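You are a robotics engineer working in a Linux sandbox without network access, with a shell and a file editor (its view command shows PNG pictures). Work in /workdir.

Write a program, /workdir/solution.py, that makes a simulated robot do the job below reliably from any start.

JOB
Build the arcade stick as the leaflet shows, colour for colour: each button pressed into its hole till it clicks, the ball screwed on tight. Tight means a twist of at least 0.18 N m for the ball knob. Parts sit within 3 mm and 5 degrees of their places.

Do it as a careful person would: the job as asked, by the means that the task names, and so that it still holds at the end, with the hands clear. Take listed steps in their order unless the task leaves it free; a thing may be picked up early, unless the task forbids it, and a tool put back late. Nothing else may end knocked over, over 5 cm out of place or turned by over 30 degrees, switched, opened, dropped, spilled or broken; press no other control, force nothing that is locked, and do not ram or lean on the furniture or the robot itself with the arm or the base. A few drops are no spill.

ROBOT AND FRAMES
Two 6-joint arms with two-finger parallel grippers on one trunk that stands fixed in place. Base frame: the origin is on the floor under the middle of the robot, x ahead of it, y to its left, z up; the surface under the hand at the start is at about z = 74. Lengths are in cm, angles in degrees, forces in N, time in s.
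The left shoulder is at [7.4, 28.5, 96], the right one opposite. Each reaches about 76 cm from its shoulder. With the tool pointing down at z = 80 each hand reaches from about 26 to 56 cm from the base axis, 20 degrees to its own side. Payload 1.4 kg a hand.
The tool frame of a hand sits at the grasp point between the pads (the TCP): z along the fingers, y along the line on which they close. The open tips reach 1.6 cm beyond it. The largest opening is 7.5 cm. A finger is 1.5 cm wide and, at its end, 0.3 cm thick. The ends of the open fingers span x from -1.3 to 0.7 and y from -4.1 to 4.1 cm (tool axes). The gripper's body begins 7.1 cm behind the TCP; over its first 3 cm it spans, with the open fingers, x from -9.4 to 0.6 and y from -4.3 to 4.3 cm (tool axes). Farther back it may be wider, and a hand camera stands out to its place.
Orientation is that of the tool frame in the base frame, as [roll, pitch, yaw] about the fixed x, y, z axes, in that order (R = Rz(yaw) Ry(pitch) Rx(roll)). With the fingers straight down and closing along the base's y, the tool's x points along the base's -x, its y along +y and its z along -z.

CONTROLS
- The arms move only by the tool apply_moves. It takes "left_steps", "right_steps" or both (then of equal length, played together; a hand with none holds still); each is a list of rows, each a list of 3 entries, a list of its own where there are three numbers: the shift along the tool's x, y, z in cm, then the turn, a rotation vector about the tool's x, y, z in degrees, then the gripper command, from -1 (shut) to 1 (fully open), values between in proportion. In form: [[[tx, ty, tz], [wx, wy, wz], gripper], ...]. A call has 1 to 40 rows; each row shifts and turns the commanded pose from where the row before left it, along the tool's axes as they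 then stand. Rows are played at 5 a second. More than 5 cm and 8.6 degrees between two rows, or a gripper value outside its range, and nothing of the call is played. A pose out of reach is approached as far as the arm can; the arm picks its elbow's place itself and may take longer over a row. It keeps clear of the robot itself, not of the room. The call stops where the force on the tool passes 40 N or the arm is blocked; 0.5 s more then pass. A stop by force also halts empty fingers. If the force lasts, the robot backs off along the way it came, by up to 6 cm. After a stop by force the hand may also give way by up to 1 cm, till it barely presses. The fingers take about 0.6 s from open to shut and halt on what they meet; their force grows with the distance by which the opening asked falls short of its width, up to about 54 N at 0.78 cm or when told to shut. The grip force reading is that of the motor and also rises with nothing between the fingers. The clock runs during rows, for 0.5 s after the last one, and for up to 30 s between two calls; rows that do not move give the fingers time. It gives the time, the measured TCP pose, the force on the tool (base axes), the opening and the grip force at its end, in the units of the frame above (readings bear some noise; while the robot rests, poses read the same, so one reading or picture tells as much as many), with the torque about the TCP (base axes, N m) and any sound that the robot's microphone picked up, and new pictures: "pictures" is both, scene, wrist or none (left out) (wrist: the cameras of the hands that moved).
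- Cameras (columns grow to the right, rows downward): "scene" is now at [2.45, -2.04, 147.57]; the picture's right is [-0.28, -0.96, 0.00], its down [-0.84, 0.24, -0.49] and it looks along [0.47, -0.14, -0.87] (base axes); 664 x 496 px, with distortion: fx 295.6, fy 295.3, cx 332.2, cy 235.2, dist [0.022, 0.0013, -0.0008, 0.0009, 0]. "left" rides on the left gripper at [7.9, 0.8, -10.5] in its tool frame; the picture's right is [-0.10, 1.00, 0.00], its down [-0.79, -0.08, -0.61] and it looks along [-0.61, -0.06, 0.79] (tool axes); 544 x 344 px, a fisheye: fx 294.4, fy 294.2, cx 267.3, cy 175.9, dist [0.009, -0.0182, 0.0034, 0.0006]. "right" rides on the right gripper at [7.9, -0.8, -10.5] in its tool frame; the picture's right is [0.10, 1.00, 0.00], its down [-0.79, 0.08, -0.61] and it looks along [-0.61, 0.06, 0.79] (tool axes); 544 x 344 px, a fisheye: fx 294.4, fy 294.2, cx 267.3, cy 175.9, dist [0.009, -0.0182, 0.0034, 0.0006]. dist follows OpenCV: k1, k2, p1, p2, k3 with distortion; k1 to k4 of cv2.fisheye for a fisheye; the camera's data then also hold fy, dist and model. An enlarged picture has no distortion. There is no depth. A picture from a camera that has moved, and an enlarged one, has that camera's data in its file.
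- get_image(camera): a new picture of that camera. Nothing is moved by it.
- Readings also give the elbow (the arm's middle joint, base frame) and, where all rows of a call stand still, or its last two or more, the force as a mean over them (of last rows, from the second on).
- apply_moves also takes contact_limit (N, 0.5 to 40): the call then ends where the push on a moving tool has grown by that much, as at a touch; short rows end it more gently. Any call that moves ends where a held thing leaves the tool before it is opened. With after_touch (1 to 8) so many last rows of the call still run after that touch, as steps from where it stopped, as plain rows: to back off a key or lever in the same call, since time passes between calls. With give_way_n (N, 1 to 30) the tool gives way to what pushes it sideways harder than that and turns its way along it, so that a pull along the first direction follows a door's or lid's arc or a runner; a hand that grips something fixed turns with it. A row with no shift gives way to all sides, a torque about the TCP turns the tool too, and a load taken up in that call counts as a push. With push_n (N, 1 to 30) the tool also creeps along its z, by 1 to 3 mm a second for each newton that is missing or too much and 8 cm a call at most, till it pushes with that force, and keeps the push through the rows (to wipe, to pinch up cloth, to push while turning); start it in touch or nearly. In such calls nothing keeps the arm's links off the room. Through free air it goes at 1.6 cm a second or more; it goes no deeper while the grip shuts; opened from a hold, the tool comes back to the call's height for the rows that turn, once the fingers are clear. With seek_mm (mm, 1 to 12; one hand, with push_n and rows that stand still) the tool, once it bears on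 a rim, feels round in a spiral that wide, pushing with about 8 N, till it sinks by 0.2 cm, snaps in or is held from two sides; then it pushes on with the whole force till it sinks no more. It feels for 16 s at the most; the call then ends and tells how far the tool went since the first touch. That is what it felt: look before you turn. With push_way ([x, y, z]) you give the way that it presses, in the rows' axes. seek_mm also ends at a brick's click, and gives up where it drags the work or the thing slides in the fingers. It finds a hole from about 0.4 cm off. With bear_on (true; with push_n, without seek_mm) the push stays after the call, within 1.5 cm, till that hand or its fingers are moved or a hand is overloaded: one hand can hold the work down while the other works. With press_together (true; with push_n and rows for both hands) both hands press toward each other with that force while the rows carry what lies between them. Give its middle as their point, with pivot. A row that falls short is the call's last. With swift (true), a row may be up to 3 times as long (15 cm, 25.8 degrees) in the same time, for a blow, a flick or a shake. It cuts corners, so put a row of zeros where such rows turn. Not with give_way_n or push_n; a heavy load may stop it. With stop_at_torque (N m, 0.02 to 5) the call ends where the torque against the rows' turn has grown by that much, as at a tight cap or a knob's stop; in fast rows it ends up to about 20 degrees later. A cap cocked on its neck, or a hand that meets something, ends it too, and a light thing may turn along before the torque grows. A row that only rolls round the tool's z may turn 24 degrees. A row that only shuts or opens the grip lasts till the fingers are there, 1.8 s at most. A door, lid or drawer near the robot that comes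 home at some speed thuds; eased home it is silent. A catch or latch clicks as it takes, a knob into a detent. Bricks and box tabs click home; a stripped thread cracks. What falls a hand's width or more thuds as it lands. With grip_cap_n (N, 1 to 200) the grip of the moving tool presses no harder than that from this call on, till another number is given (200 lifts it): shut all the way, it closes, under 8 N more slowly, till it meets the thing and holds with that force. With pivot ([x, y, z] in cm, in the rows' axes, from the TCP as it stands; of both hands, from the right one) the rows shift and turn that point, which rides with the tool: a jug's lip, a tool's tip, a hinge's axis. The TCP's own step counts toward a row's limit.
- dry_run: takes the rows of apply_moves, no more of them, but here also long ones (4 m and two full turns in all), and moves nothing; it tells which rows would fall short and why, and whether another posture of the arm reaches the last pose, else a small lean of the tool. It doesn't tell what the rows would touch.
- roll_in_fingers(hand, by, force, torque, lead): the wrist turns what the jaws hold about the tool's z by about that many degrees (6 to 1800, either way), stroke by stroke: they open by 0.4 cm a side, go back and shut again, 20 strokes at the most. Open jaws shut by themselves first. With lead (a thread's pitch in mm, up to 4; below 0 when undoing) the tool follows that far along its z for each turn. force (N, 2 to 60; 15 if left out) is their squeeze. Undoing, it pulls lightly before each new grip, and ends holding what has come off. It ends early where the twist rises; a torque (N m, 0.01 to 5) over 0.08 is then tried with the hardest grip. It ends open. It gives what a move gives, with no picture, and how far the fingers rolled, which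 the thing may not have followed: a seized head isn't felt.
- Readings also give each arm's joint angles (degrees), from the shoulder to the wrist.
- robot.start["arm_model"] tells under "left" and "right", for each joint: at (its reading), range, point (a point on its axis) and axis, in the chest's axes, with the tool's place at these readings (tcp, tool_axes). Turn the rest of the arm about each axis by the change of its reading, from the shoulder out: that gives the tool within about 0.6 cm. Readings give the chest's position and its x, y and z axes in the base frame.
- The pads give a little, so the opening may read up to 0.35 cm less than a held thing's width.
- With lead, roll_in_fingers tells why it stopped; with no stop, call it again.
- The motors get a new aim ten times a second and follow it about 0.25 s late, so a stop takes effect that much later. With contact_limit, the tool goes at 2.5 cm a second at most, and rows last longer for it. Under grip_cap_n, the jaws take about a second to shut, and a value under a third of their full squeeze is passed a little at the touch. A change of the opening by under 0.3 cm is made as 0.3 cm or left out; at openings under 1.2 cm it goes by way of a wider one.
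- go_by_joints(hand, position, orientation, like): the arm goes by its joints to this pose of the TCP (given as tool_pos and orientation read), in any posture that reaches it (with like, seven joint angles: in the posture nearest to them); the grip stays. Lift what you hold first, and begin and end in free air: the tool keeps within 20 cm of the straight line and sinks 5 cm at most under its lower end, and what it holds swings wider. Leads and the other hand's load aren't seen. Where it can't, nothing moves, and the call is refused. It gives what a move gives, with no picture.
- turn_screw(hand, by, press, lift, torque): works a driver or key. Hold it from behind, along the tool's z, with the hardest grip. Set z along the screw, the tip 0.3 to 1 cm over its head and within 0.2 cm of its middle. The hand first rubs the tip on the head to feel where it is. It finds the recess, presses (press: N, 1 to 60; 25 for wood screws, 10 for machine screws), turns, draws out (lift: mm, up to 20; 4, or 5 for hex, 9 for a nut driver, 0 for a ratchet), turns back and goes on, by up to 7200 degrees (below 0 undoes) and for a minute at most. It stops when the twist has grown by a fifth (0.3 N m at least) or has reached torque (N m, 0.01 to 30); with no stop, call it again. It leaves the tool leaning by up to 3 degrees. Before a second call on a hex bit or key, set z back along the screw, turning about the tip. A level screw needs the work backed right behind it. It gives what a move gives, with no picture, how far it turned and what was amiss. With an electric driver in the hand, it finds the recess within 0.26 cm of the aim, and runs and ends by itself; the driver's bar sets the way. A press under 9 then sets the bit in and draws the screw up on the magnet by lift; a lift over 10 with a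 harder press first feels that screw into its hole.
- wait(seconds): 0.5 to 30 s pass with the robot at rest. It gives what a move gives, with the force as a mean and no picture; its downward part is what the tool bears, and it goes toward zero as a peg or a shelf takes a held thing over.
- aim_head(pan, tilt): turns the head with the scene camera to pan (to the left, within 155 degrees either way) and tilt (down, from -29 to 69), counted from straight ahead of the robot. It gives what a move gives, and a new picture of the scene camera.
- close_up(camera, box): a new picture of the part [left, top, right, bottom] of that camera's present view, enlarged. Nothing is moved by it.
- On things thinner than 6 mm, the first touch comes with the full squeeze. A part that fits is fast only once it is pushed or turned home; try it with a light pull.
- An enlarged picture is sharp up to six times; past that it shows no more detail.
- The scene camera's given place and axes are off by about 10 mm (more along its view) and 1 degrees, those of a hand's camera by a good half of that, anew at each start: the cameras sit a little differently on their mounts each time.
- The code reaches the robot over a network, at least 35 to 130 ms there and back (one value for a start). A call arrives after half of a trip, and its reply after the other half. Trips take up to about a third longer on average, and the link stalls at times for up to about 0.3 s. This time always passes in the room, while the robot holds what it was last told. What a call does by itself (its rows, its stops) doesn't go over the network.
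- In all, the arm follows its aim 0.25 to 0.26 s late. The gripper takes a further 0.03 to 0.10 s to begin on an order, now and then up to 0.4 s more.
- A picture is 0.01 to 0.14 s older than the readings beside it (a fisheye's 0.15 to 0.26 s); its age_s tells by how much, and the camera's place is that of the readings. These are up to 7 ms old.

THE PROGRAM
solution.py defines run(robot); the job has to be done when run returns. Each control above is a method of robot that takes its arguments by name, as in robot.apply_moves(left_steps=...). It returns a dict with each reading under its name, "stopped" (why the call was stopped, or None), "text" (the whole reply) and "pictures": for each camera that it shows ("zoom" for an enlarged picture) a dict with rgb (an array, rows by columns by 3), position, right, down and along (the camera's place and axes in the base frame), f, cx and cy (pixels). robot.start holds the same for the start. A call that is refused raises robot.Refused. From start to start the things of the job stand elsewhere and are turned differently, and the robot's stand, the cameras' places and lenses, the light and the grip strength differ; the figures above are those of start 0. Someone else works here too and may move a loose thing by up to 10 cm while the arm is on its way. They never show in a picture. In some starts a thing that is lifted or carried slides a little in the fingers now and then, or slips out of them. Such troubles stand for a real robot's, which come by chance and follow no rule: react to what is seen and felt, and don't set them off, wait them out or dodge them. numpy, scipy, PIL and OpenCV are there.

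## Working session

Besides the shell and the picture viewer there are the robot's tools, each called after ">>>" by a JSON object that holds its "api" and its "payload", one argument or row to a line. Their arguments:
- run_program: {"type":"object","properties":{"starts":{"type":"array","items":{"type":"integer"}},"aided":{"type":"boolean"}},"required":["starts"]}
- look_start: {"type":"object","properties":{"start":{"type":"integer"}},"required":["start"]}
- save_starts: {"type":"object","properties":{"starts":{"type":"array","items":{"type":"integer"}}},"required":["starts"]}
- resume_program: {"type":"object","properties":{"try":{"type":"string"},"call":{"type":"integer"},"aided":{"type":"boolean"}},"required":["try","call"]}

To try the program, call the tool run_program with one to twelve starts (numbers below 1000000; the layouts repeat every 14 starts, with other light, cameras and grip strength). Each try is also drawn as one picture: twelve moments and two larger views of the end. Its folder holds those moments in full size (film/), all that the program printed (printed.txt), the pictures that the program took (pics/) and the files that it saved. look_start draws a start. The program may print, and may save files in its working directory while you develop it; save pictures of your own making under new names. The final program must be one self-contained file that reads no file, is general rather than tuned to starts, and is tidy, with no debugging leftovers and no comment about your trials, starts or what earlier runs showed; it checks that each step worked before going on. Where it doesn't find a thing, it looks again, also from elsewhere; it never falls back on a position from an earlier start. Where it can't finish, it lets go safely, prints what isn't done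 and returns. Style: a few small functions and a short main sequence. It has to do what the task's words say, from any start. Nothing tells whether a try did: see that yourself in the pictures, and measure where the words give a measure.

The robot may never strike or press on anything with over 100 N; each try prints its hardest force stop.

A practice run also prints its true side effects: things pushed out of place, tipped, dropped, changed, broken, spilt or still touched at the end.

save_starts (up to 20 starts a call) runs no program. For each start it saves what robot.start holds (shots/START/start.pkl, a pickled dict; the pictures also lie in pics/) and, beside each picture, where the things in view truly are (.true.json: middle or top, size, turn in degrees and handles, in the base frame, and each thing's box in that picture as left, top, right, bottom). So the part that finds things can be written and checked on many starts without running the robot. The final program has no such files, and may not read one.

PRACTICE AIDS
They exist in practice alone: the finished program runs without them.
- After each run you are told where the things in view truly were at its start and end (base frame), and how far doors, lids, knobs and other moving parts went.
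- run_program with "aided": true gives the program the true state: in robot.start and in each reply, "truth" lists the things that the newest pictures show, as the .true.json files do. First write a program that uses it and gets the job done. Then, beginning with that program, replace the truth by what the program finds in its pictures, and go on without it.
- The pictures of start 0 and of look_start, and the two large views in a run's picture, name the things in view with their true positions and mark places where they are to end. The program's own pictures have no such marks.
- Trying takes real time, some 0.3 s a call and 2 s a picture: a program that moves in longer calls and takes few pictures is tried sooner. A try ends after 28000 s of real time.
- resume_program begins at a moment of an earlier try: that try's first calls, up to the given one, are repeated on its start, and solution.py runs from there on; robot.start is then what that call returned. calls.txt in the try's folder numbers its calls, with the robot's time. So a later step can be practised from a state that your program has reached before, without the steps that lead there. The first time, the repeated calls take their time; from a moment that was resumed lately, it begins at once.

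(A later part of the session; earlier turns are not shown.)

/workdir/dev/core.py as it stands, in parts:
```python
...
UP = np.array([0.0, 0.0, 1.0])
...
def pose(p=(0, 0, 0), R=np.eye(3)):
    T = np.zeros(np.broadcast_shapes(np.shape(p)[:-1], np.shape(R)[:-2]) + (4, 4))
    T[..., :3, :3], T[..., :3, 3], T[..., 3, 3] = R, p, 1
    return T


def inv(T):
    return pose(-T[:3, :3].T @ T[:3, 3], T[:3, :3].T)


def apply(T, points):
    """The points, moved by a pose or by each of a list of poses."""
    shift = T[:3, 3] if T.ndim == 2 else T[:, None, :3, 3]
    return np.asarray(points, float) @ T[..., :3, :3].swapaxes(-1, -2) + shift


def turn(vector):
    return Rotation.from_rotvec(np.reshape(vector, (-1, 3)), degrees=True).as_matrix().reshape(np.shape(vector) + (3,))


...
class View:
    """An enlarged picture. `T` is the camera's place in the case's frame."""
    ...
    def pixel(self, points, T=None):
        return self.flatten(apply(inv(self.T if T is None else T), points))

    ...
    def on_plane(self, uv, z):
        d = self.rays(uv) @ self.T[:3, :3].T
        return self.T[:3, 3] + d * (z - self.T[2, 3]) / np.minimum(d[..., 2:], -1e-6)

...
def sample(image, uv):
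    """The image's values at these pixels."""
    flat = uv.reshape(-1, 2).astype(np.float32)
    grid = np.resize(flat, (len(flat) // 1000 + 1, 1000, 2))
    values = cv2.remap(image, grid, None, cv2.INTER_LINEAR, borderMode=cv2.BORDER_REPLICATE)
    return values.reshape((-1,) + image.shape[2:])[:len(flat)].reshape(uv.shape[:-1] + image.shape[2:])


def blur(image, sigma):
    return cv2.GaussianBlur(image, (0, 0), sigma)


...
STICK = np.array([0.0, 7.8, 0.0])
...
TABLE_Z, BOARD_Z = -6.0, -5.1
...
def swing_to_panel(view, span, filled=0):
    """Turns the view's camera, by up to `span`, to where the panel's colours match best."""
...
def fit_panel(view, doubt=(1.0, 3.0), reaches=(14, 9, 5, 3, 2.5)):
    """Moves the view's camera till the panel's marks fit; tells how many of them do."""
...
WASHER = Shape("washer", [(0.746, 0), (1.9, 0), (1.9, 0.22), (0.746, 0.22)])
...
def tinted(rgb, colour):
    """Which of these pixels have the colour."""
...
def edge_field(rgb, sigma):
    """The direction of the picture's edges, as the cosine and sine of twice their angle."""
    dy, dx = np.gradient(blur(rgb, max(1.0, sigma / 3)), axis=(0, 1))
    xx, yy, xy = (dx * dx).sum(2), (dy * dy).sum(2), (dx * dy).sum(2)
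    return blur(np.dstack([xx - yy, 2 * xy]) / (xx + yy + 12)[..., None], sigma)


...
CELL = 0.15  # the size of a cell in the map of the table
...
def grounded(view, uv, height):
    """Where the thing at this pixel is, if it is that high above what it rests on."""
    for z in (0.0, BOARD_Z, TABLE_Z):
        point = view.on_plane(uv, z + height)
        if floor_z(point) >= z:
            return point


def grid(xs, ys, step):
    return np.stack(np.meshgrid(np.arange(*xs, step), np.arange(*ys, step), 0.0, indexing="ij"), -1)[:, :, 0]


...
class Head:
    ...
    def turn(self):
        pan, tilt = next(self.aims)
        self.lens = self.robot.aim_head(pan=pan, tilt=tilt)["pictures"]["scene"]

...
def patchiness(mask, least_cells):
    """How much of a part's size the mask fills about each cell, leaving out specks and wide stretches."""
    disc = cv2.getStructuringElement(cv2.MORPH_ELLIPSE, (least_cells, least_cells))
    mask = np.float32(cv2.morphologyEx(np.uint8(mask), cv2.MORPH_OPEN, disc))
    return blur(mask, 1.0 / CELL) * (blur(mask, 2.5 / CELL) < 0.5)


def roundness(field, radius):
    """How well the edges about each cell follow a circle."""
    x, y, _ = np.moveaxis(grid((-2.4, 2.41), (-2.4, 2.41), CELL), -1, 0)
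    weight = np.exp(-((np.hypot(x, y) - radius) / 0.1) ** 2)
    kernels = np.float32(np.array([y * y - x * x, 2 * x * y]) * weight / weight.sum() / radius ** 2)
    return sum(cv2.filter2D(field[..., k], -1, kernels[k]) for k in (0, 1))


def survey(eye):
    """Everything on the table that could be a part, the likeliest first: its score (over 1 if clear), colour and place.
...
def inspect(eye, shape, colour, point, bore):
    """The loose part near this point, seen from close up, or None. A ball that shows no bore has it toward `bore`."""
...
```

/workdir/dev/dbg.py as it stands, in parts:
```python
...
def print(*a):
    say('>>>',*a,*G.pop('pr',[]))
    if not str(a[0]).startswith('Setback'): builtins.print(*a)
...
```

```bash
cd /workdir/runs/045_start133; awk '$2>735 && $2<900' calls.txt | tr '\n' ';' | cut -c1-6000; echo; ls pics/*.png | xargs -n1 basename | awk -F_ '$1>560' | tr '\n' ' '
```

```text
478 738.3 s apply_moves;479 738.4 s close_up;480 739.6 s close_up;481 740.2 s close_up;482 740.7 s close_up;483 741.8 s close_up;484 743.1 s close_up;485 746.2 s apply_moves;486 754.0 s apply_moves;487 755.0 s apply_moves;488 755.0 s close_up;489 756.5 s apply_moves;490 757.3 s apply_moves;491 758.1 s apply_moves;492 758.9 s apply_moves;493 759.9 s apply_moves;494 760.0 s close_up;495 762.4 s apply_moves;496 766.8 s apply_moves;497 767.8 s apply_moves;498 767.8 s close_up;499 768.3 s close_up;500 770.3 s apply_moves;501 771.1 s apply_moves;502 771.9 s apply_moves;503 772.9 s apply_moves;504 772.9 s close_up;505 773.4 s close_up;506 775.0 s apply_moves;507 775.8 s apply_moves;508 776.5 s apply_moves;509 777.3 s apply_moves;510 778.1 s apply_moves;511 778.9 s apply_moves;512 779.6 s apply_moves;513 780.4 s apply_moves;514 781.2 s apply_moves;515 782.0 s apply_moves;516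 782.8 s apply_moves;517 783.5 s apply_moves;518 784.3 s apply_moves;519 785.1 s apply_moves;520 785.9 s apply_moves;521 786.6 s apply_moves;522 787.4 s apply_moves;523 788.2 s apply_moves;524 789.0 s apply_moves;525 789.7 s apply_moves;526 790.5 s apply_moves;527 791.3 s apply_moves;528 792.2 s apply_moves;529 793.0 s apply_moves;530 793.9 s apply_moves;531 794.9 s apply_moves;532 802.3 s apply_moves;533 802.4 s close_up;534 802.9 s close_up;535 803.4 s close_up;536 803.8 s close_up;537 805.1 s close_up;538 806.6 s apply_moves;539 813.4 s apply_moves;540 814.3 s apply_moves;541 814.4 s close_up;542 816.1 s apply_moves;543 816.9 s apply_moves;544 817.6 s apply_moves;545 818.4 s apply_moves;546 819.4 s apply_moves;547 819.5 s close_up;548 820.8 s apply_moves;549 821.6 s apply_moves;550 822.3 s apply_moves;551 823.1 s apply_moves;552 823.9 s apply_moves;553 824.7 s apply_moves;554 826.2 s apply_moves;555 830.4 s apply_moves;556 831.3 s apply_moves;557 831.4 s close_up;558 831.9 s close_up;559 833.7 s apply_moves;560 834.5 s apply_moves;561 835.3 s apply_moves;562 836.1 s apply_moves;563 837.0 s apply_moves;564 837.1 s close_up;565 837.8 s close_up;566 839.9 s apply_moves;567 840.7 s apply_moves;568 841.5 s apply_moves;569 842.2 s apply_moves;570 843.0 s apply_moves;571 843.8 s apply_moves;572 844.6 s apply_moves;573 845.4 s apply_moves;574 846.1 s apply_moves;575 846.9 s apply_moves;576 847.7 s apply_moves;577 848.5 s apply_moves;578 849.2 s apply_moves;579 850.0 s apply_moves;580 850.8 s apply_moves;581 851.6 s apply_moves;582 852.4 s apply_moves;583 853.1 s apply_moves;584 853.9 s apply_moves;585 854.7 s apply_moves;586 855.5 s apply_moves;587 856.2 s apply_moves;588 859.4 s apply_moves;589 862.6 s apply_moves;590 865.8 s apply_moves;591 869.0 s apply_moves;592 872.1 s apply_moves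;593 875.3 s apply_moves;594 878.5 s apply_moves;595 879.3 s apply_moves;596 881.1 s apply_moves;597 882.1 s apply_moves;598 882.1 s close_up;599 882.7 s close_up;600 886.3 s apply_moves;601 887.3 s apply_moves;602 887.4 s close_up;603 887.8 s close_up;604 889.7 s apply_moves;605 890.5 s apply_moves;606 891.3 s apply_moves;607 892.0 s apply_moves;608 893.0 s apply_moves;609 893.1 s close_up;610 893.6 s close_up;611 895.5 s apply_moves;612 896.3 s apply_moves;613 897.1 s apply_moves;614 897.9 s apply_moves;615 898.7 s apply_moves;616 899.4 s apply_moves;

582_zoom.png 583_zoom.png 584_zoom.png 585_zoom.png 586_zoom.png 590_zoom.png 596_zoom.png 607_zoom.png 608_zoom.png 614_zoom.png 615_zoom.png 649_zoom.png 650_zoom.png 653_zoom.png 654_zoom.png 660_zoom.png 661_zoom.png 695_zoom.png 696_zoom.png 697_zoom.png 699_zoom.png 701_zoom.png 702_scene.png 703_zoom.png 704_zoom.png 705_zoom.png 706_zoom.png 707_zoom.png 708_scene.png 709_zoom.png 710_zoom.png 711_zoom.png 712_zoom.png 713_zoom.png 714_scene.png 715_zoom.png 716_zoom.png 717_zoom.png 718_zoom.png 719_zoom.png 720_scene.png 721_zoom.png 722_zoom.png 723_zoom.png 724_zoom.png 725_zoom.png 726_scene.png 727_zoom.png 728_zoom.png 729_zoom.png 730_zoom.png 731_zoom.png 732_scene.png 733_zoom.png 734_zoom.png 735_zoom.png 736_zoom.png 737_zoom.png 738_zoom.png 739_scene.png 740_zoom.png 741_zoom.png 742_zoom.png 743_zoom.png 744_zoom.png 745_scene.png 746_zoom.png 747_zoom.png 748_zoom.png 749_zoom.png 750_zoom.png 751_scene.png 752_zoom.png 753_zoom.png 754_zoom.png 755_zoom.png 756_zoom.png 757_scene.png 758_zoom.png 759_zoom.png 760_zoom.png 761_zoom.png 762_zoom.png 763_scene.png 764_zoom.png 765_zoom.png 766_zoom.png 767_zoom.png 768_zoom.png 769_scene.png 770_zoom.png 771_zoom.png 772_zoom.png 773_zoom.png 774_zoom.png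 775_scene.png 776_zoom.png 777_zoom.png 778_zoom.png 779_zoom.png 780_zoom.png 781_scene.png 782_zoom.png 783_zoom.png 784_zoom.png 785_zoom.png 786_zoom.png 787_scene.png 788_zoom.png 789_zoom.png 790_zoom.png 791_zoom.png 792_zoom.png 793_scene.png 794_zoom.png 795_zoom.png 796_zoom.png 797_zoom.png 798_zoom.png 799_scene.png 800_zoom.png 801_zoom.png 802_zoom.png 803_zoom.png 804_zoom.png 805_scene.png 806_zoom.png 807_zoom.png 808_zoom.png 809_zoom.png 810_zoom.png 811_scene.png 
```

```bash
cd /workdir/runs/045_start133; awk '$2>893 && $2<965' calls.txt | tr '\n' ';' | cut -c1-3000; echo; cd pics; cat /workdir/dev/mont.py; python3 /workdir/dev/mont.py /workdir/dev/m133a.png 4 0.62 582_zoom.png 596_zoom.png 607_zoom.png 608_zoom.png 614_zoom.png 615_zoom.png 649_zoom.png 650_zoom.png 653_zoom.png 654_zoom.png 660_zoom.png 661_zoom.png 695_zoom.png 696_zoom.png 697_zoom.png 699_zoom.png
```

```text
609 893.1 s close_up;610 893.6 s close_up;611 895.5 s apply_moves;612 896.3 s apply_moves;613 897.1 s apply_moves;614 897.9 s apply_moves;615 898.7 s apply_moves;616 899.4 s apply_moves;617 900.2 s apply_moves;618 901.0 s apply_moves;619 901.8 s apply_moves;620 902.5 s apply_moves;621 903.3 s apply_moves;622 904.2 s apply_moves;623 905.0 s apply_moves;624 905.8 s apply_moves;625 906.5 s apply_moves;626 907.3 s apply_moves;627 908.1 s apply_moves;628 908.9 s apply_moves;629 910.2 s apply_moves;630 911.0 s apply_moves;631 911.8 s apply_moves;632 912.5 s apply_moves;633 915.7 s apply_moves;634 918.9 s apply_moves;635 922.1 s apply_moves;636 925.3 s apply_moves;637 926.1 s apply_moves;638 926.9 s apply_moves;639 927.7 s apply_moves;640 929.2 s wait;641 937.1 s apply_moves;642 937.9 s go_by_joints;643 937.9 s close_up;644 938.5 s close_up;645 939.0 s close_up;646 940.7 s apply_moves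;647 940.8 s close_up;648 942.2 s apply_moves;649 942.2 s close_up;650 943.9 s aim_head;651 944.0 s close_up;652 944.5 s close_up;653 945.0 s close_up;654 946.0 s close_up;655 946.5 s close_up;656 948.5 s aim_head;657 948.6 s close_up;658 949.1 s close_up;659 949.5 s close_up;660 950.3 s close_up;661 950.9 s close_up;662 952.6 s aim_head;663 952.7 s close_up;664 953.1 s close_up;665 953.6 s close_up;666 955.0 s close_up;667 955.5 s close_up;668 957.1 s aim_head;669 957.2 s close_up;670 957.7 s close_up;671 958.2 s close_up;672 959.1 s close_up;673 959.6 s close_up;674 961.3 s aim_head;675 961.4 s close_up;676 961.9 s close_up;677 962.4 s close_up;678 963.7 s close_up;679 964.1 s close_up;

import sys,cv2,numpy as np
def mont(files,out,cols=2,scale=1):
    ims=[cv2.imread(f) if isinstance(f,str) else f for f in files]
    ims=[cv2.resize(i,None,fx=scale,fy=scale,interpolation=cv2.INTER_AREA if scale<1 else cv2.INTER_CUBIC) for i in ims]
    H=max(i.shape[0] for i in ims);W=max(i.shape[1] for i in ims)
    rows=(len(ims)+cols-1)//cols
    o=np.zeros((rows*H,cols*W,3),np.uint8)
    for k,i in enumerate(ims):
        o[k//cols*H:k//cols*H+i.shape[0],k%cols*W:k%cols*W+i.shape[1]]=i
        if isinstance(files[k],str): cv2.putText(o,files[k].split('/')[-1][:-4],(k%cols*W+3,k//cols*H+14),0,0.45,(0,255,255),1)
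    cv2.imwrite(out,o)
if __name__=='__main__':
    mont(sys.argv[4:],sys.argv[1],int(sys.argv[2]),float(sys.argv[3]))
```

View /workdir/dev/m133a.png

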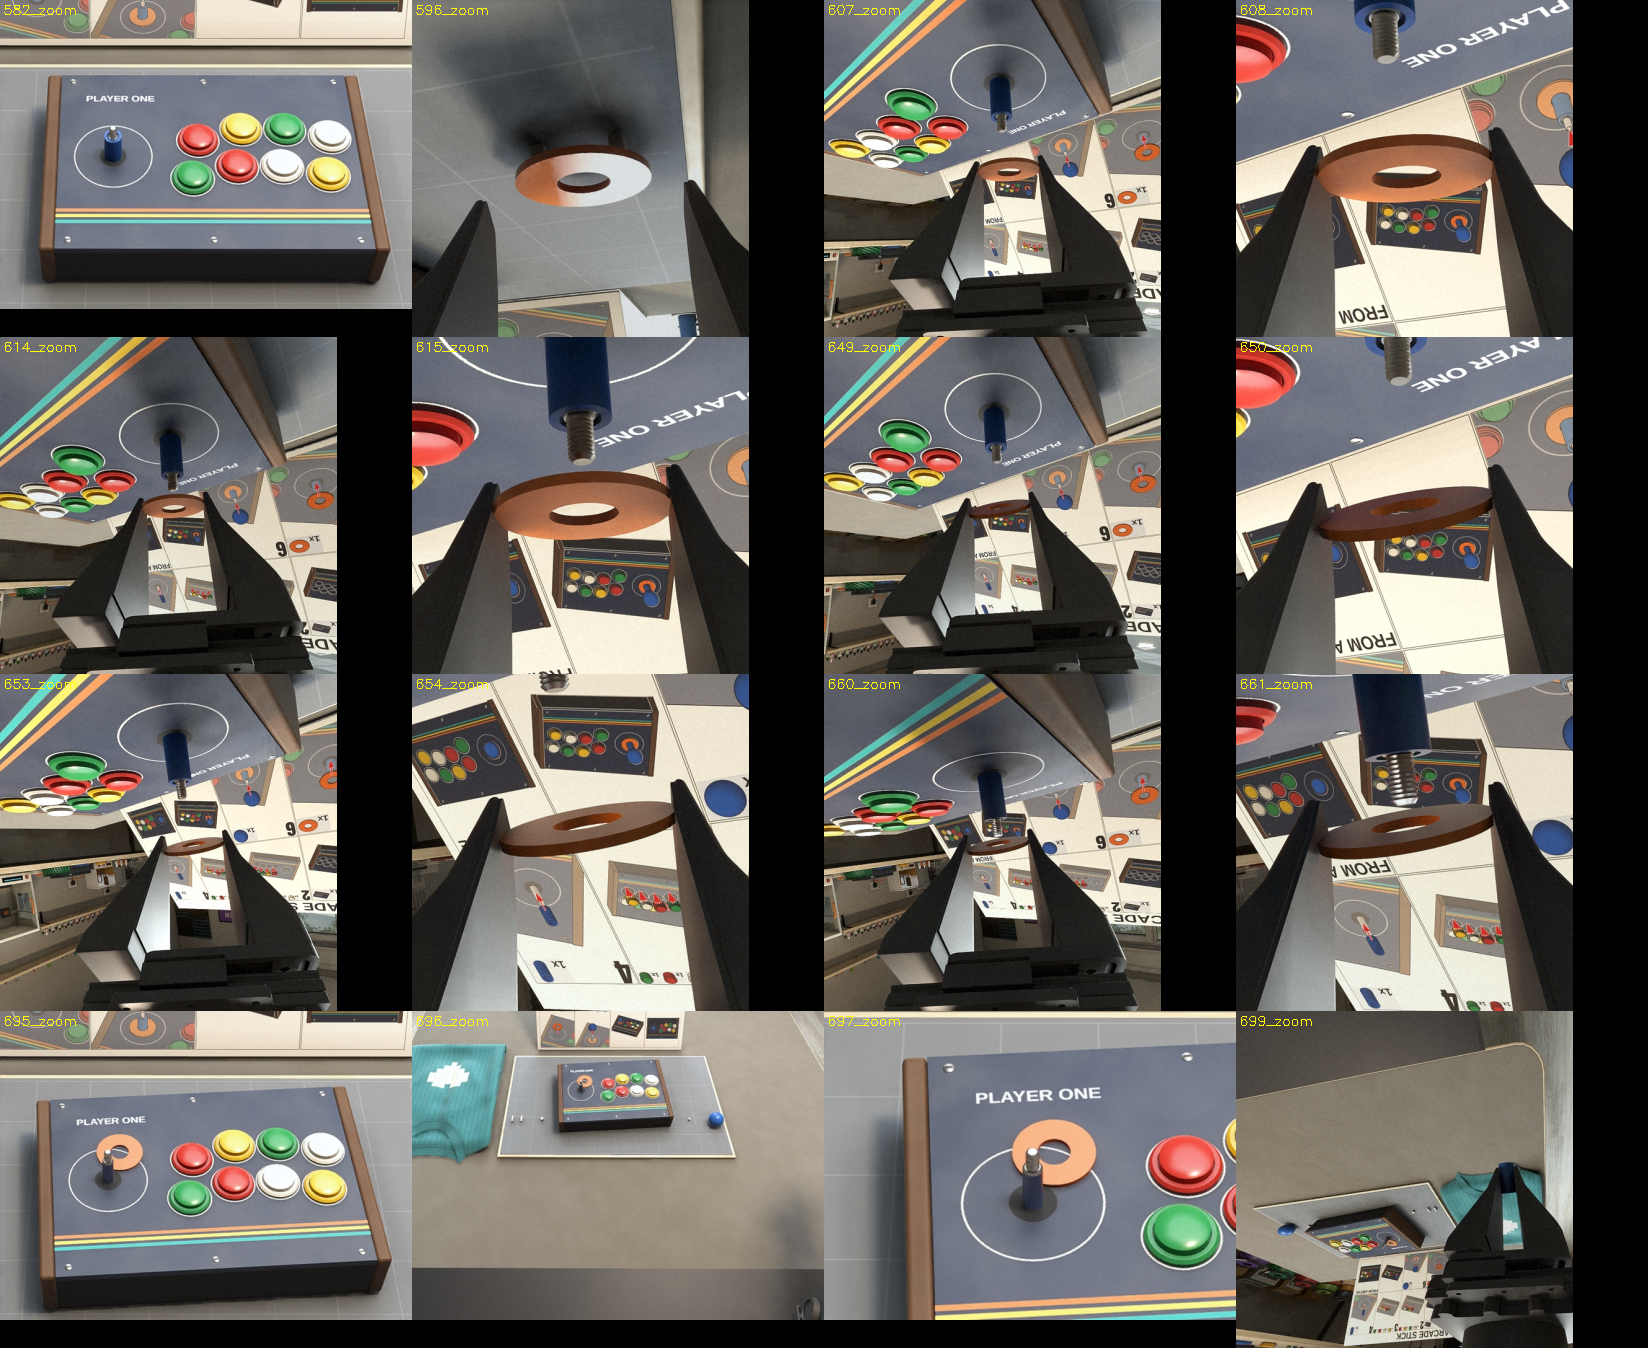

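```bash
cd /workdir/runs; fs=""; for s in 123 124 125 126 127 128 129 130 131 132 134; do f=$(ls 045_start$s/pics/*_zoom.png | sort -V | tail -1); cp $f /workdir/dev/e$s.png; fs="$fs /workdir/dev/e$s.png"; done; python3 /workdir/dev/mont.py /workdir/dev/m45.png 4 0.55 $fs; rm $fs; cat /workdir/dev/dbg.py | head -120; cat /workdir/dev/full.py
```

```text
# ---- debugging
import pickle,traceback,time,builtins,os
np.set_printoptions(precision=2,suppress=True,linewidth=220)
LOG=[];_f=None;G={'n':0,'t':0,'C':None,'last':None}
def say(*a):
    global _f
    if _f is None: _f=open('dbg.txt','w')
    builtins.print(*a,file=_f,flush=True)
def print(*a):
    say('>>>',*a,*G.pop('pr',[]))
    if not str(a[0]).startswith('Setback'): builtins.print(*a)
def keep(tag,view=None,**kw):
    if view is not None:
        kw.update(rgb=np.minimum(view.rgb,255).astype(np.uint8),f=view.f,centre=view.centre,T=view.T.copy(),jaws=view.jaws)
    LOG.append(tag)
    pickle.dump(dict(tag=tag,**kw),open(f'k{len(LOG):03d}_{tag}.pkl','wb'));return len(LOG)
def notes(r): return [l for l in r['text'].split('\n') if not l.startswith(('left_','right_','left joints','right joints','chest','head','t:'))]
class Spy:
    def __init__(s,r): s.r=r;s.start=r.start;s.Refused=r.Refused
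    def __getattr__(s,name):
        def f(**kw):
            r=getattr(s.r,name)(**kw);G['n']+=1;G['t']=r.get('t',G['t'])
            if 'truth' in r: G['last']=r['truth']
            if name not in('get_image','aim_head','close_up'):
                n=[l[:200] for l in notes(r) if not l.startswith('stops so far')]
                if n: say('   !!',G['n'],name,n)
            return r
        return f
def true(name,near):
    if not G['last'] or G['C'] is None: return ''
    c=[t for t in G['last'] if 'case' in t['name']]
    if c: G['C']=pose(np.r_[c[0]['centre'][:2],80],turn(UP*(c[0]['yaw']+90)))
    L=[(apply(inv(G['C']),t['centre']),t.get('tilt'),t.get('yaw')) for t in G['last'] if name in t['name']]
    return min(L,key=lambda t:np.linalg.norm(t[0]-near)) if L else ''
def wrap(name,before=None,after=None,owner=None):
    f=getattr(owner,name) if owner else globals()[name]
    def g(*a,**k):
        if before: before(*a,**k)
        r=f(*a,**k)
        if after: after(r,*a,**k)
        return r
    setattr(owner,name,g) if owner else globals().__setitem__(name,g)
def st(a): return f'tool {a.tool[:3,3]} dq {a.sent-a.q} F {a.reply[a.side+"_force"]} w {a.width} {a.reply[a.side+"_grasp_force"]}'
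def _see(r,view,shape,colour,poses,span,depths,doubt):
    T,share,tint=r;m=apply(T,UP*shape.height/2);import sys;who=sys._getframe(2).f_code.co_name
    if who=='see':
        who=sys._getframe(3).f_code.co_name;ok=share>((.47 if colour=='white' else 0.55) if tint>(0.7 if colour=='white' else 0.3) else 1 if shape is BUTTON else .8)
    elif who=='inspect': ok=share>.55 and tint>.7;who='tumbled'
    else: ok=share>(.38 if tint>.6 else .52)
    n=keep(who,view,P=T,shape=shape.name,colour=colour,poses=poses,a=(span,depths,doubt),k={})
    say(f'    k{n} {who} {colour} {shape.name}','OK' if ok else 'none',f'{share:.2f} {tint:.2f}',m,'d',m-apply(poses[0],UP*shape.height/2),f'tilt {angle(T[:3,2],UP):.1f}',true(shape.name,m))
wrap('best_fit',after=_see)
def _fp0(view,*a): G['T']=view.T
def _fp(r,view,*a):
    import sys;who=sys._getframe(2).f_code.co_name;n=keep(who,view) if who=='find_panel' or r<300 else 0
    if who!='sight_panel' or r<320: say(f'    k{n} {who} marks',r,'cam z',round(view.T[2,3],1),to_vector(view.T@inv(G['T'])) if who=='find_case' else '')
wrap('fit_panel',before=_fp0,after=_fp)
wrap('find_panel',after=lambda r,a,p:say('      offset',apply(a.offset,p)-p,to_vector(a.offset)[3:]))
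wrap('survey',after=lambda r,eye:say('    survey',*[f'{c[0]}({p[0]:.0f},{p[1]:.0f}){s:.1f}' for s,c,p in r]))
wrap('plan',after=lambda r,*a,**k:say('  plan',r[0].side,'lean',round(angle(inv(r[1])[:3,2],-UP)),'from',r[2][:3,3],'to',None if r[3] is None else (r[3][:3,3],r[3][:3,2])))
wrap('find_bore',after=lambda r,v,c,s:say('    bore',r,round(angle(r,-UP)),'supposed',s))
wrap('pick',after=lambda r,a,*x:say('    picked',st(a)))
_feel=feel_down
def feel_down(a,goal,*x):
    G['fd']=(goal,[],a.borne);r='EXC'
    try:
        r=_feel(a,goal,*x);return r
    finally:
        say('    feel',r if r=='EXC' else round(r,2),len(G['fd'][1]),'foot',(a.tool@a.hold)[:3,3]-goal,'|',*G['fd'][1][:-1]);G['fd']=None
def _s0(*a): G['nudges']=0
def _s1(r,a,T,tol):
    if G['nudges']>7: say('      settle',G['nudges'],T[:3,3]-a.tool[:3,3])
wrap('settle',before=_s0,after=_s1,owner=Arm)
def _wu(r,q,f): G['force']=-f[2]
wrap('wind_up',after=_wu)
def _pl(r,a,path,*x,**k):
    G['nudges']=G.get('nudges',0)+1;F=G.pop('force',0)
    if G.get('fd'):
        e=(a.tool@a.hold)[:3,3]-G['fd'][0];G['fd'][1].append(f'{e[2]:.1f}{"w" if len(path)>1 else ""}({10*np.hypot(*e[:2]):.1f}'+(f',{F:g}:{a.borne-G["fd"][2]:.0f})' if F else ')'))
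    elif F: G.setdefault('pr',[]).append(f'{F:.0f}:{a.borne:.0f}{apply(a.tool,(.45,0,1.6)).round(1)}');G['pa']=a
    if len(path)>4: G['sk']=f'{a.twist} {st(a)}'
wrap('play',after=_pl,owner=Arm)
def _pr(r,arms,hole,posts): say('  press',G['pa'].side,round(angle(G['pa'].tool[:3,2],-UP)),hole,*G.pop('pr'))
wrap('press',after=_pr)
wrap('twist',after=lambda r,a,t,g:say(f'    stroke {r:.2f}',len(t),g,G['sk']))
wrap('widest_stroke',after=lambda r,*a:say('  stroke',r[0].side,len(r[1]),round(angle(r[1][0][:3,2],-UP))))
def _ck(j,shape,colour,seat):
    say(f'== {colour} {shape.name} {seat} call {G["n"]} t {G["t"]} wall {time.time()-G["w"]:.0f}')
    skip=('robot','reply','lens','aims')
    pickle.dump(dict(n=G['n'],C=G['C'],arms=[{k:v for k,v in vars(a).items() if k not in skip} for a in j.arms],to_case=j.head.to_case,
        lens={k:v for k,v in j.head.lens.items()},fitted=[(p.shape.name,p.colour,p.T) for p in j.fitted],posts=j.posts,colours=G['colours']),open(f'ck{G["n"]}.pkl','wb'))
wrap('bring',before=_ck,owner=Job)
def _pp(r,j):
    G['colours']=r;say('leaflet',r,'case',inv(j.head.to_case)[:3,3])
    for a in j.arms: say(' ',a.side,len(a.sightings),a.errors[:6])
wrap('prepare',after=_pp,owner=Job)
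def resume(robot,f):
    d=pickle.load(open('/workdir/runs/'+f,'rb'));j=Job.__new__(Job);j.arms=[];G.update(n=d['n'],C=d['C'],colours=d['colours'])
    for v in d['arms']:
        a=Arm.__new__(Arm);a.aim_known=True;a.__dict__.update(v);a.aim=v.get('aim',forward(a.sent));a.robot=robot;a.lens=robot.get_image(camera=a.side)['pictures'][a.side];a.read(robot.wait(seconds=.5));j.arms.append(a)
    h=j.head=Head.__new__(Head);h.robot=robot;h.to_case=d['to_case'];h.lens=d['lens'];h.aims=itertools.cycle(((-20,45),(20,45),(0,60),(0,50)))
    j.fitted=[Part(globals()[n.upper()],c,T) for n,c,T in d['fitted']];j.posts=d['posts'];j.bore=-UP;return j
def rest_of(j,upto=11):
    steps=[lambda c=c,h=h:j.fit_button(c,h) for c,h in zip(G['colours'],HOLES)]+[lambda:j.slip_on(SLEEVE,'blue'),lambda:j.slip_on(WASHER,'orange'),lambda:j.fit_ball('blue')]
    for s in steps[len(j.fitted):upto]: s()
    print('done')
main=run
def run(robot):
    G['w']=time.time();c=[t for t in robot.start.get('truth',[]) if 'case' in t['name']]
    if c: G['C']=pose(np.r_[c[0]['centre'][:2],80],turn(UP*(c[0]['yaw']+90)))
    try: main(Spy(robot))
    except Exception: print(traceback.format_exc())
    say('end call',G['n'],'t',G['t'],'wall',round(time.time()-G['w']))
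```

View /workdir/dev/m45.png

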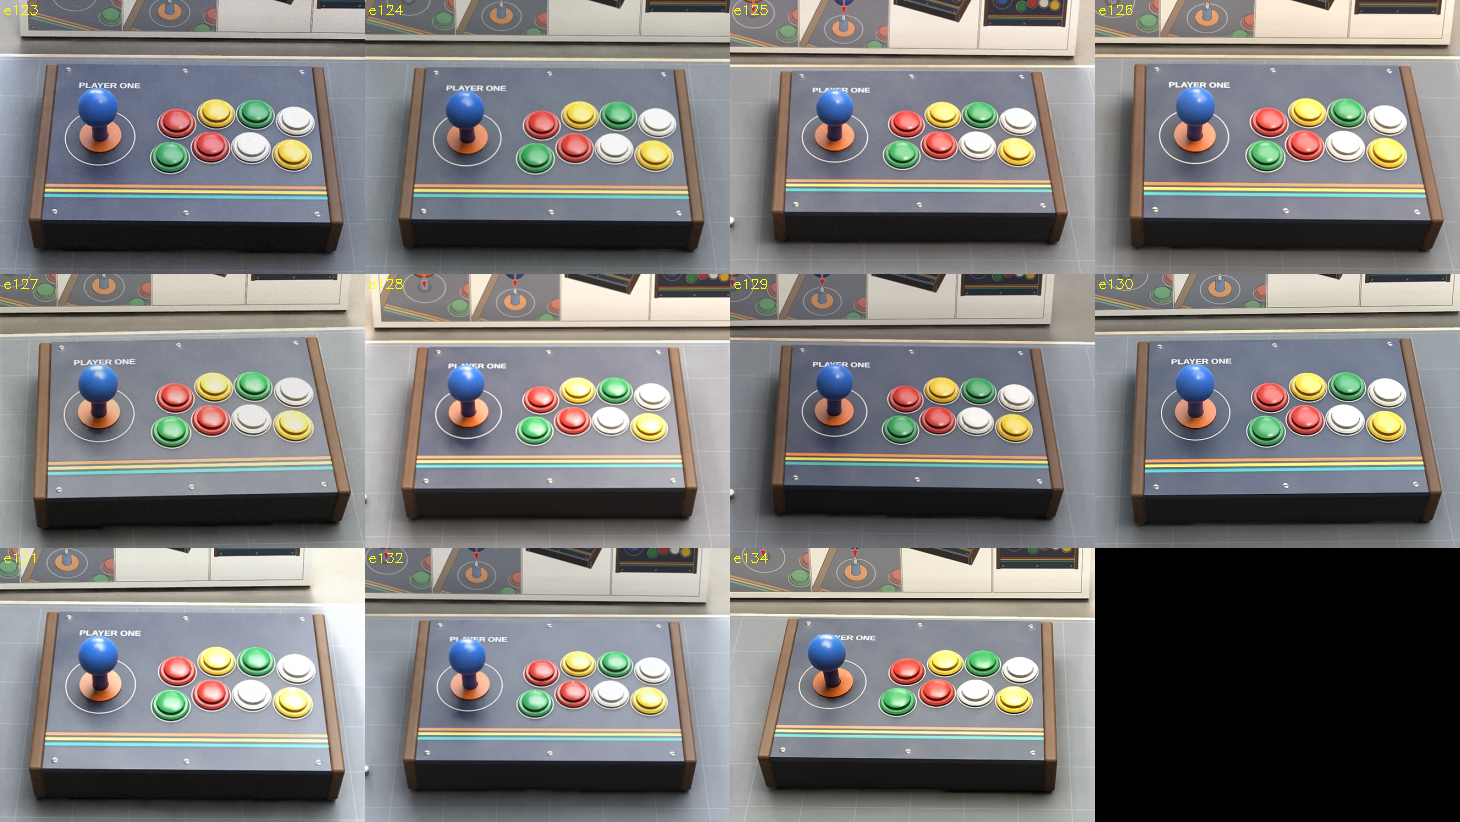

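```bash
cd /workdir/runs; for d in 039_* 043_* 044_*; do [ -f $d/dbg.txt ] || continue; awk -v d=$d '/^== orange washer/{p=1} /^== blue/{p=0} p&&/feel/{n++; if(n>1) print d, substr($0,1,330)}' $d/dbg.txt; done
```

```text
043_start100     feel 0.02 12 foot [ 0.04 -0.07  0.05] | 2.9(0.1) 2.9(1.3) 2.6(1.8) 1.7(2.7) 1.5(1.6) 1.3(1.0) 1.3(0.7) 1.3(1.1) 1.3(1.2) 0.1(2.4,0.5:0) 0.0(1.1)
043_start101     feel 0.06 22 foot [-0.09  0.11  0.16] | 3.2(1.7) 2.7(0.6) 2.7(0.7) 2.6(0.7) 2.4(0.7) 2.1(0.8) 1.9(0.8) 1.5(0.8) 1.4(1.2) 1.4(3.1) 1.3(2.9,0.5:1) 1.3(3.0) 1.3(2.5,0.5:1) 1.3(1.3,1:1) 1.3(0.7,1.5:1) 1.3(0.5,2:2) 1.3(0.4,2.5:2) 0.9w(3.3,2.5:0) 0.8(3.2,2:2) 0.7(3.0,1.5:3) 0.1(2.8,1:0)
043_start102     feel -0.08 15 foot [-0.03 -0.07 -0.34] | 3.1(1.4) 2.8(0.5) 2.7(1.0) 2.4(0.4) 2.2(0.4) 2.0(0.2) 1.6(0.3) 1.4(0.3) 1.1(0.2) 0.9(0.2) 0.6(0.1) 0.4(0.2) 0.1(0.1) -0.1(0.4)
043_start103     feel -0.17 17 foot [-0.11 -0.01 -0.1 ] | 3.0(0.6) 2.9(0.6) 2.3(1.3) 2.3(1.1) 2.3(1.0) 2.4(3.0) 1.6(1.6,0.5:0) 1.7(0.7) 1.6(1.8) 0.9(1.2) 0.8(1.3) 0.8(0.9) 0.5(0.4) 0.5(0.8) 0.5(1.1) -0.2(1.5,0.5:-0)
043_start104     feel -0.18 10 foot [ 0.04 -0.02 -0.41] | 2.3(2.1) 2.2(0.4) 2.2(2.4) 1.3(0.9) 1.1(0.7) 0.8(1.1) 0.3(1.5) 0.3(0.8) -0.2(0.1)
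043_start105     feel 0.07 14 foot [ 0.09 -0.06  0.06] | 2.9(0.6) 2.7(0.6) 2.2(1.0) 2.3(0.6) 1.8(0.5) 1.7(0.4) 1.5(0.5) 1.2(0.3) 1.0(0.3) 0.8(0.6) 0.4(0.5) 0.2(0.9) 0.1(0.8)
043_start106     feel -0.06 27 foot [-0.08  0.05  0.1 ] | 3.2(1.1) 2.5(1.5) 2.4(1.4) 2.4(0.7) 2.5(1.3) 2.0(0.1,0.5:-0) 2.1(1.9) 1.6(0.2) 1.5(0.2) 1.4(0.5) 1.4(2.9) 1.3(1.1,0.5:0) 1.4(2.6) 1.4(1.9,0.5:1) 1.3(1.3,1:2) 1.3(1.1,1.5:1) 1.1(2.7,2:-0) 0.9(2.5,1.5:-2) 0.8(2.2,1:0) 0.8(1.4,0.5:-0) 0.6(1.5,1:0) 0.5(1.0,0.5:0) 0.5(0.6) 0.3(0.7) 0.3(0.7
043_start108     feel -0.26 15 foot [ 0.05  0.03 -0.28] | 3.0(1.1) 2.5(1.1) 2.5(0.5) 2.4(1.4) 1.8(1.4) 1.7(1.5) 1.3(1.3) 1.0(1.3) 0.7(0.8) 0.5(0.6) 0.4(0.6) 0.2(0.6) 0.1(0.7) -0.3(0.7)
043_start109     feel 0.01 19 foot [ 0.03 -0.07  0.08] | 3.2(0.8) 3.3(2.4) 2.7(0.8) 2.7(0.4) 2.2(1.4) 2.2(0.8) 2.1(1.1) 1.9(0.8) 1.5(1.1) 1.5(0.8) 1.3(0.9) 1.2(0.8) 1.3(0.8) 0.7(1.1,0.5:2) 0.4(0.6) 0.4(0.8) 0.2(0.6) 0.0(0.7)
043_start110     feel -0.04 16 foot [ 0.03  0.03 -0.23] | 3.0(0.5) 2.9(1.1) 2.5(0.7) 2.3(0.3) 2.1(0.2) 1.9(0.5) 1.7(0.9) 1.4(0.7) 1.3(0.1) 1.1(0.6) 0.8(0.2) 0.6(0.3) 0.2(1.0) 0.1(0.5) -0.0(0.3)
043_start111     feel -0.12 18 foot [-0.17  0.03 -0.23] | 3.0(0.4) 3.0(0.5) 2.9(0.5) 2.6(0.4) 2.3(0.4) 2.3(0.4) 2.1(0.4) 1.8(0.3) 1.7(0.4) 1.5(0.4) 1.5(0.4) 1.4(0.5) 1.2(0.4) 1.0(0.9) 0.7(1.5) 0.2(2.1) -0.1(2.1)
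044_start107     feel 0.08 22 foot [-0.06  0.06  0.09] | 2.8(1.4) 2.4(0.9) 2.2(0.7) 2.0(0.4) 1.8(0.6) 1.7(1.8) 1.4(3.2) 1.4(4.5) 1.4(4.4) 1.4(3.9) 1.3(2.6,0.5:2) 1.3(0.6,1:1) 1.2(0.5,1.5:2) 1.2(0.4,1:2) 1.2(0.2,1.5:2) 0.8(3.0,2:0) 0.8(2.6,1.5:-0) 0.7(2.7,1:-0) 0.4(2.3,0.5:-0) 0.3(1.5) 0.1(0.9)
044_start112     feel -0.15 15 foot [-0.08  0.02 -0.36] | 3.1(0.9) 3.1(1.4) 2.8(1.4) 2.5(1.1) 2.2(1.0) 2.0(1.0) 1.7(1.0) 1.4(1.1) 1.2(0.2) 0.9(0.4) 0.7(0.3) 0.4(0.9) 0.3(0.7) -0.2(0.9)
044_start113     feel -0.08 20 foot [-0.06  0.   -0.06] | 3.2(0.6) 3.2(2.2) 2.6(0.5) 2.4(0.9) 2.3(0.8) 1.9(1.2) 1.9(0.6) 1.9(0.5) 1.5(1.1,0.5:0) 1.4(1.2) 1.3(1.4) 1.4(1.3) 1.2(0.5,0.5:1) 1.3(0.5) 0.6(2.2,0.5:-0) 0.7(1.0) 0.3(1.8) 0.1(1.8) -0.1(1.5)
044_start114     feel 0.08 25 foot [ 0.01  0.17 -0.06] | 3.5(2.7) 2.6(1.2) 2.6(1.0) 2.4(1.5) 2.0(0.9) 1.9(0.9) 1.7(1.0) 1.4(0.6) 1.4(0.8) 1.4(2.1) 1.4(4.6) 1.3(3.9,0.5:3) 1.4(3.7,1:2) 1.3(2.6,1.5:2) 1.3(2.5,2:3) 1.3(0.2,2.5:4) 0.7w(3.0,2.5:2) 0.6(2.9,2:2) 0.4(2.8,1.5:1) 0.3(2.7,1:1) 0.2(2.3,0.5:2) 0.2(2.6) 0.2(2.5) 0.1(2.5,0.5:2)
044_start115     feel 0.04 15 foot [-0.17  0.14 -0.29] | 3.1(0.6) 3.0(0.7) 3.0(2.0) 2.4(1.1) 2.4(0.6) 2.3(0.2) 2.2(0.5) 1.9(0.4) 1.9(0.9) 1.6(0.6) 1.3(1.3) 1.0(1.7) 0.8(1.9) 0.0(1.6)
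044_start116     feel -0.09 15 foot [-0.07 -0.02 -0.41] | 2.9(0.2) 2.8(0.5) 2.5(0.8) 2.0(1.0) 2.0(1.3) 1.7(0.8) 1.6(0.8) 1.3(0.7) 1.3(0.9) 1.3(1.1) 0.7(1.2) 0.4(0.8) 0.4(0.4) -0.1(0.4)
044_start117     feel 0.04 24 foot [-0.01  0.04  0.18] | 3.2(0.7) 3.1(1.0) 2.8(0.5) 2.2(1.4) 2.2(0.8) 2.3(1.0) 2.3(2.1) 1.5(1.9,0.5:-0) 1.6(0.2) 1.5(0.2) 1.4(1.4) 1.3(3.0) 1.3(2.9,0.5:2) 1.3(2.8,1:3) 1.3(2.4,1.5:2) 1.3(2.1,2:3) 1.3(2.0,2.5:2) 1.3w(0.4,2.5:1) 0.3w(2.7,2.5:1) 0.3(2.6,2:-0) 0.2(2.2,1.5:1) 0.2(2.3,1:1) 0.0(2.4,0.5:-1)
044_start118     feel -0.41 32 foot [0.06 0.07 0.1 ] | 3.4(0.7) 3.4(1.5) 2.7(2.7,0.5:2) 2.9(0.9) 3.0(1.2) 2.5(1.4,0.5:2) 2.4(0.8) 2.4(0.8) 2.2(0.6,0.5:1) 2.2(1.1) 1.7(0.7,0.5:1) 1.9(0.6) 2.0(1.1) 1.4(1.3,0.5:2) 1.6(1.4) 1.3(2.4,0.5:0) 1.3(2.6) 1.3(2.6,0.5:1) 1.3(1.9,1:1) 1.3(2.3,1.5:3) 1.3(1.6,2:3) 1.3(0.6,2.5:4) 0.9w(2.7,2.5:3) 0.8(2.4,2:0)
044_start119     feel 0.07 13 foot [-0.04 -0.01  0.01] | 3.1(2.0) 2.6(0.8) 2.4(0.8) 2.3(0.7) 2.1(1.1) 1.5(1.4) 1.3(0.9) 1.3(0.6) 1.1(0.7) 0.8(0.8) 0.4(0.9) 0.1(1.0)
044_start120     feel -0.12 27 foot [ 0.01 -0.03  0.04] | 2.8(0.5) 2.8(1.2) 2.5(1.1) 2.5(1.2) 2.4(1.0) 2.2(1.0) 2.0(1.0) 1.8(1.2) 1.8(1.0) 1.4(2.2,0.5:0) 1.7(1.4) 1.3(2.4,0.5:4) 1.4(3.9) 1.3(2.7,0.5:2) 1.3(2.0,1:3) 1.3(1.6,1.5:2) 1.0(2.3,2:1) 0.9(2.4,1.5:0) 0.9(2.0,1:-0) 0.9(2.0,0.5:1) 0.8(2.1,1:0) 0.6(1.1,0.5:2) 0.7(0.4) 0.6(0.5,0.5:1) 0.2(
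044_start121     feel 0.03 16 foot [-0.07  0.01 -0.07] | 3.0(0.4) 2.9(0.5) 2.9(0.9) 2.2(2.0) 2.0(2.5) 1.6(1.4) 1.4(0.3) 1.3(0.4) 1.3(0.5) 1.3(0.7) 1.3(0.8) 1.3(1.0,0.5:4) 1.2(0.7,1:4) 1.0(1.0,1.5:1) 0.0(1.7,1:1)
044_start122     feel 0.1 30 foot [ 0.04 -0.04  0.31] | 2.8(1.5) 2.8(1.1) 3.0(0.9) 2.9(0.8,0.5:1) 2.4(3.5,1:-0) 2.5(0.0,0.5:-0) 2.4(1.0,1:1) 2.1(0.7,0.5:1) 2.1(2.9) 1.5(2.0,0.5:-1) 1.8(1.3) 1.9(2.1) 1.3(0.8,0.5:1) 1.3(1.1) 1.4(1.6) 1.3(0.7,0.5:0) 1.3(0.9,1:2) 1.2(2.3,1.5:1) 1.2(2.2,1:-0) 1.0(2.1,1.5:1) 0.8(1.7,1:0) 0.7(0.6,0.5:0) 0.8(0.6) 0.
```

```bash
cd /workdir/dev; cat mk.sh; cat ed.py; cat full.py; ls *.py
```

```text
#!/bin/bash
cd /workdir/dev; cat $(ls m[0-9]_*.py) > core.py
[ -n "$1" ] && cat core.py dbg.py "$@" > ../solution.py
true
def sub(f,a,b):
    s=open(f).read();assert s.count(a)==1,(f,a,s.count(a));open(f,'w').write(s.replace(a,b))
def fun(f,name,new,indent=''):
    """replace a whole def"""
    import re
    s=open(f).read();m=re.search(r'^%sdef %s\(.*?(?=\n\n%s^%s(?:def |class |@|#|[A-Z_]+[ ,])|\n\n\n|\Z)'%(indent,name,'' if indent else r'\n',indent),s,re.S|re.M);assert m,name
    end=m.end()
    open(f,'w').write(s[:m.start()]+new.strip('\n')+('\n' if s[end:].strip()=='' and not s[end:].startswith('\n') else '')+s[end:])

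ba.py
body.py
core.py
dbg.py
dry.py
e10.py
e11.py
e12.py
e13.py
e14.py
e15.py
e16.py
e17.py
e18.py
e19.py
e20.py
e21.py
e22.py
e23.py
e24.py
e25.py
e8.py
e9.py
ed.py
el.py
el2.py
ex.py
exp1.py
f1.py
f1p.py
f1q.py
f2.py
fitcal.py
fitcal2.py
fitprof.py
fitprof2.py
fitprof3.py
fitprof4.py
fp.py
fp2.py
fric.py
full.py
ik.py
kin.py
kv.py
lay.py
ld.py
lib0.py
lib1.py
m1_geom.py
m2_view.py
m3_arm.py
m4_shape.py
m5_scene.py
m6_plan.py
m7_hand.py
m8_job.py
mont.py
ov.py
ov2.py
pert.py
plot.py
prof.py
reg.py
reg2.py
reg3.py
rep.py
sc1.py
sc2.py
st1.py
sv.py
t1.py
t2.py
t3.py
t5.py
t6.py
tb.py
tips.py
tips2.py
tips3.py
tips4.py
tp.py
tp2.py
trk.py
tw.py
vis0.py
x.py
```

```bash
cd /workdir/dev; cat ../runs/045_start133/pics/696_zoom.json | tr -d ' \n' | cut -c1-600; echo; cat > x.py <<'E'
import json,sys
from core import *
np.set_printoptions(precision=2,suppress=True)
D='/workdir/runs/045_start133/pics/'
def load(n):
    j=json.load(open(D+n+'.json'));j['rgb']=cv2.imread(D+n+'.png')[...,::-1].copy()
    j.setdefault('f',j.get('fx'));return j
v=View(load('695_zoom'));cam=v.T.copy()
v.T=inv(pose((57.2,-6.6,80),turn(UP*4)))@v.T
swing_to_panel(v,2.25,8);print(fit_panel(v,(3,3)))
to_case=v.T@inv(cam)
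class Eye:
    def __init__(s,n): s.n=n
    def look(s,p,h):
        w=View(load(s.n));w.T=to_case@w.T;return w
print([(round(s,2),c,p) for s,c,p in survey(Eye('696_zoom'))])
view=Eye('696_zoom').look(0,0)
P=grid((-43, 16), (-52, 52), CELL) + UP * (TABLE_Z + 2)
uv = view.pixel(P);rgb = sample(view.rgb, uv);field=edge_field(rgb,.5)
a,b=roundness(field,1.9),roundness(field,.75)
w=apply(inv(pose((57.2,-6.6,80),turn(UP*4))),(59.4,.3,80.1));print('washer',w,np.linalg.norm((w-STICK)[:2]))
q=view.on_plane(view.pixel(w),TABLE_Z+2);i=np.int32((q-P[0,0])[:2]/CELL)
sl=np.s_[i[0]-6:i[0]+7,i[1]-6:i[1]+7];print(a[sl].max(),b[sl].max(),((a+b)/1.6)[sl].max())
print(grounded(view,view.pixel(w),1.8))
print(patchiness(tinted(blur(rgb,.7),'orange'),4)[sl].max())
p=inspect(Eye('697_zoom'),WASHER,'orange',w+[.5,.5,0],-UP);print(p and p.T)
E
python3 x.py
```

```text
{"position":[4.06,-0.01,149.04],"right":[-0.0012,-1.0,0.0],"down":[-0.7676,0.0009,-0.6409],"along":[0.6409,-0.0008,-0.7676],"f":564.2,"cx":274.2,"cy":104.4,"age_s":0.029}

487
[(np.float32(10.23), 'blue', array([ -8.18, -24.51,  -3.3 ])), (np.float32(3.32), 'red', array([-2.24, -1.74,  1.8 ])), (np.float32(3.29), 'red', array([0.25, 1.16, 1.8 ])), (np.float32(2.94), 'yellow', array([ 1.35, -2.29,  1.8 ])), (np.float32(2.94), 'white', array([10.12, 47.1 , -4.2 ])), (np.float32(2.92), 'white', array([ 9.37, 39.58, -4.2 ])), (np.float32(2.6), 'yellow', array([-3.34, -8.64,  1.8 ])), (np.float32(2.56), 'green', array([ 1.76, -5.88,  1.8 ])), (np.float32(2.45), 'white', array([13.58, 42.29, -4.2 ])), (np.float32(2.37), 'green', array([-3.2 ,  1.98,  1.8 ])), (np.float32(2.24), 'white', array([-1.82, -5.61,  1.8 ])), (np.float32(2.2), 'white', array([ 1.21, -9.75,  1.8 ])), (np.float32(1.0), 'orange', array([-3.07, -9.19,  1.8 ])), (np.float32(1.0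), 'orange', array([-2.38, -2.02,  1.8 ])), (np.float32(0.98), 'orange', array([ 1.49, -6.16,  1.8 ])), (np.float32(0.98), 'orange', array([-3.48,  1.43,  1.8 ])), (np.float32(0.96), 'orange', array([0.25, 0.88, 1.8 ])), (np.float32(0.95), 'orange', array([1.49, 6.81, 1.8 ])), (np.float32(0.91), 'orange', array([ 1.63, -2.57,  1.8 ])), (np.float32(0.8), 'orange', array([ 0.8 , -9.75,  1.8 ])), (np.float32(0.79), 'orange', array([-2.24, -5.47,  1.8 ]))]
washer [2.68 6.73 0.1 ] 2.882056177268388
0.8411187 0.7019299 0.9474396
[1.3  6.82 1.8 ]
0.6860366
[[ 1.   -0.   -0.    1.99]
 [-0.    1.   -0.    6.72]
 [ 0.    0.    1.    0.8 ]
 [ 0.    0.    0.    1.  ]]
```

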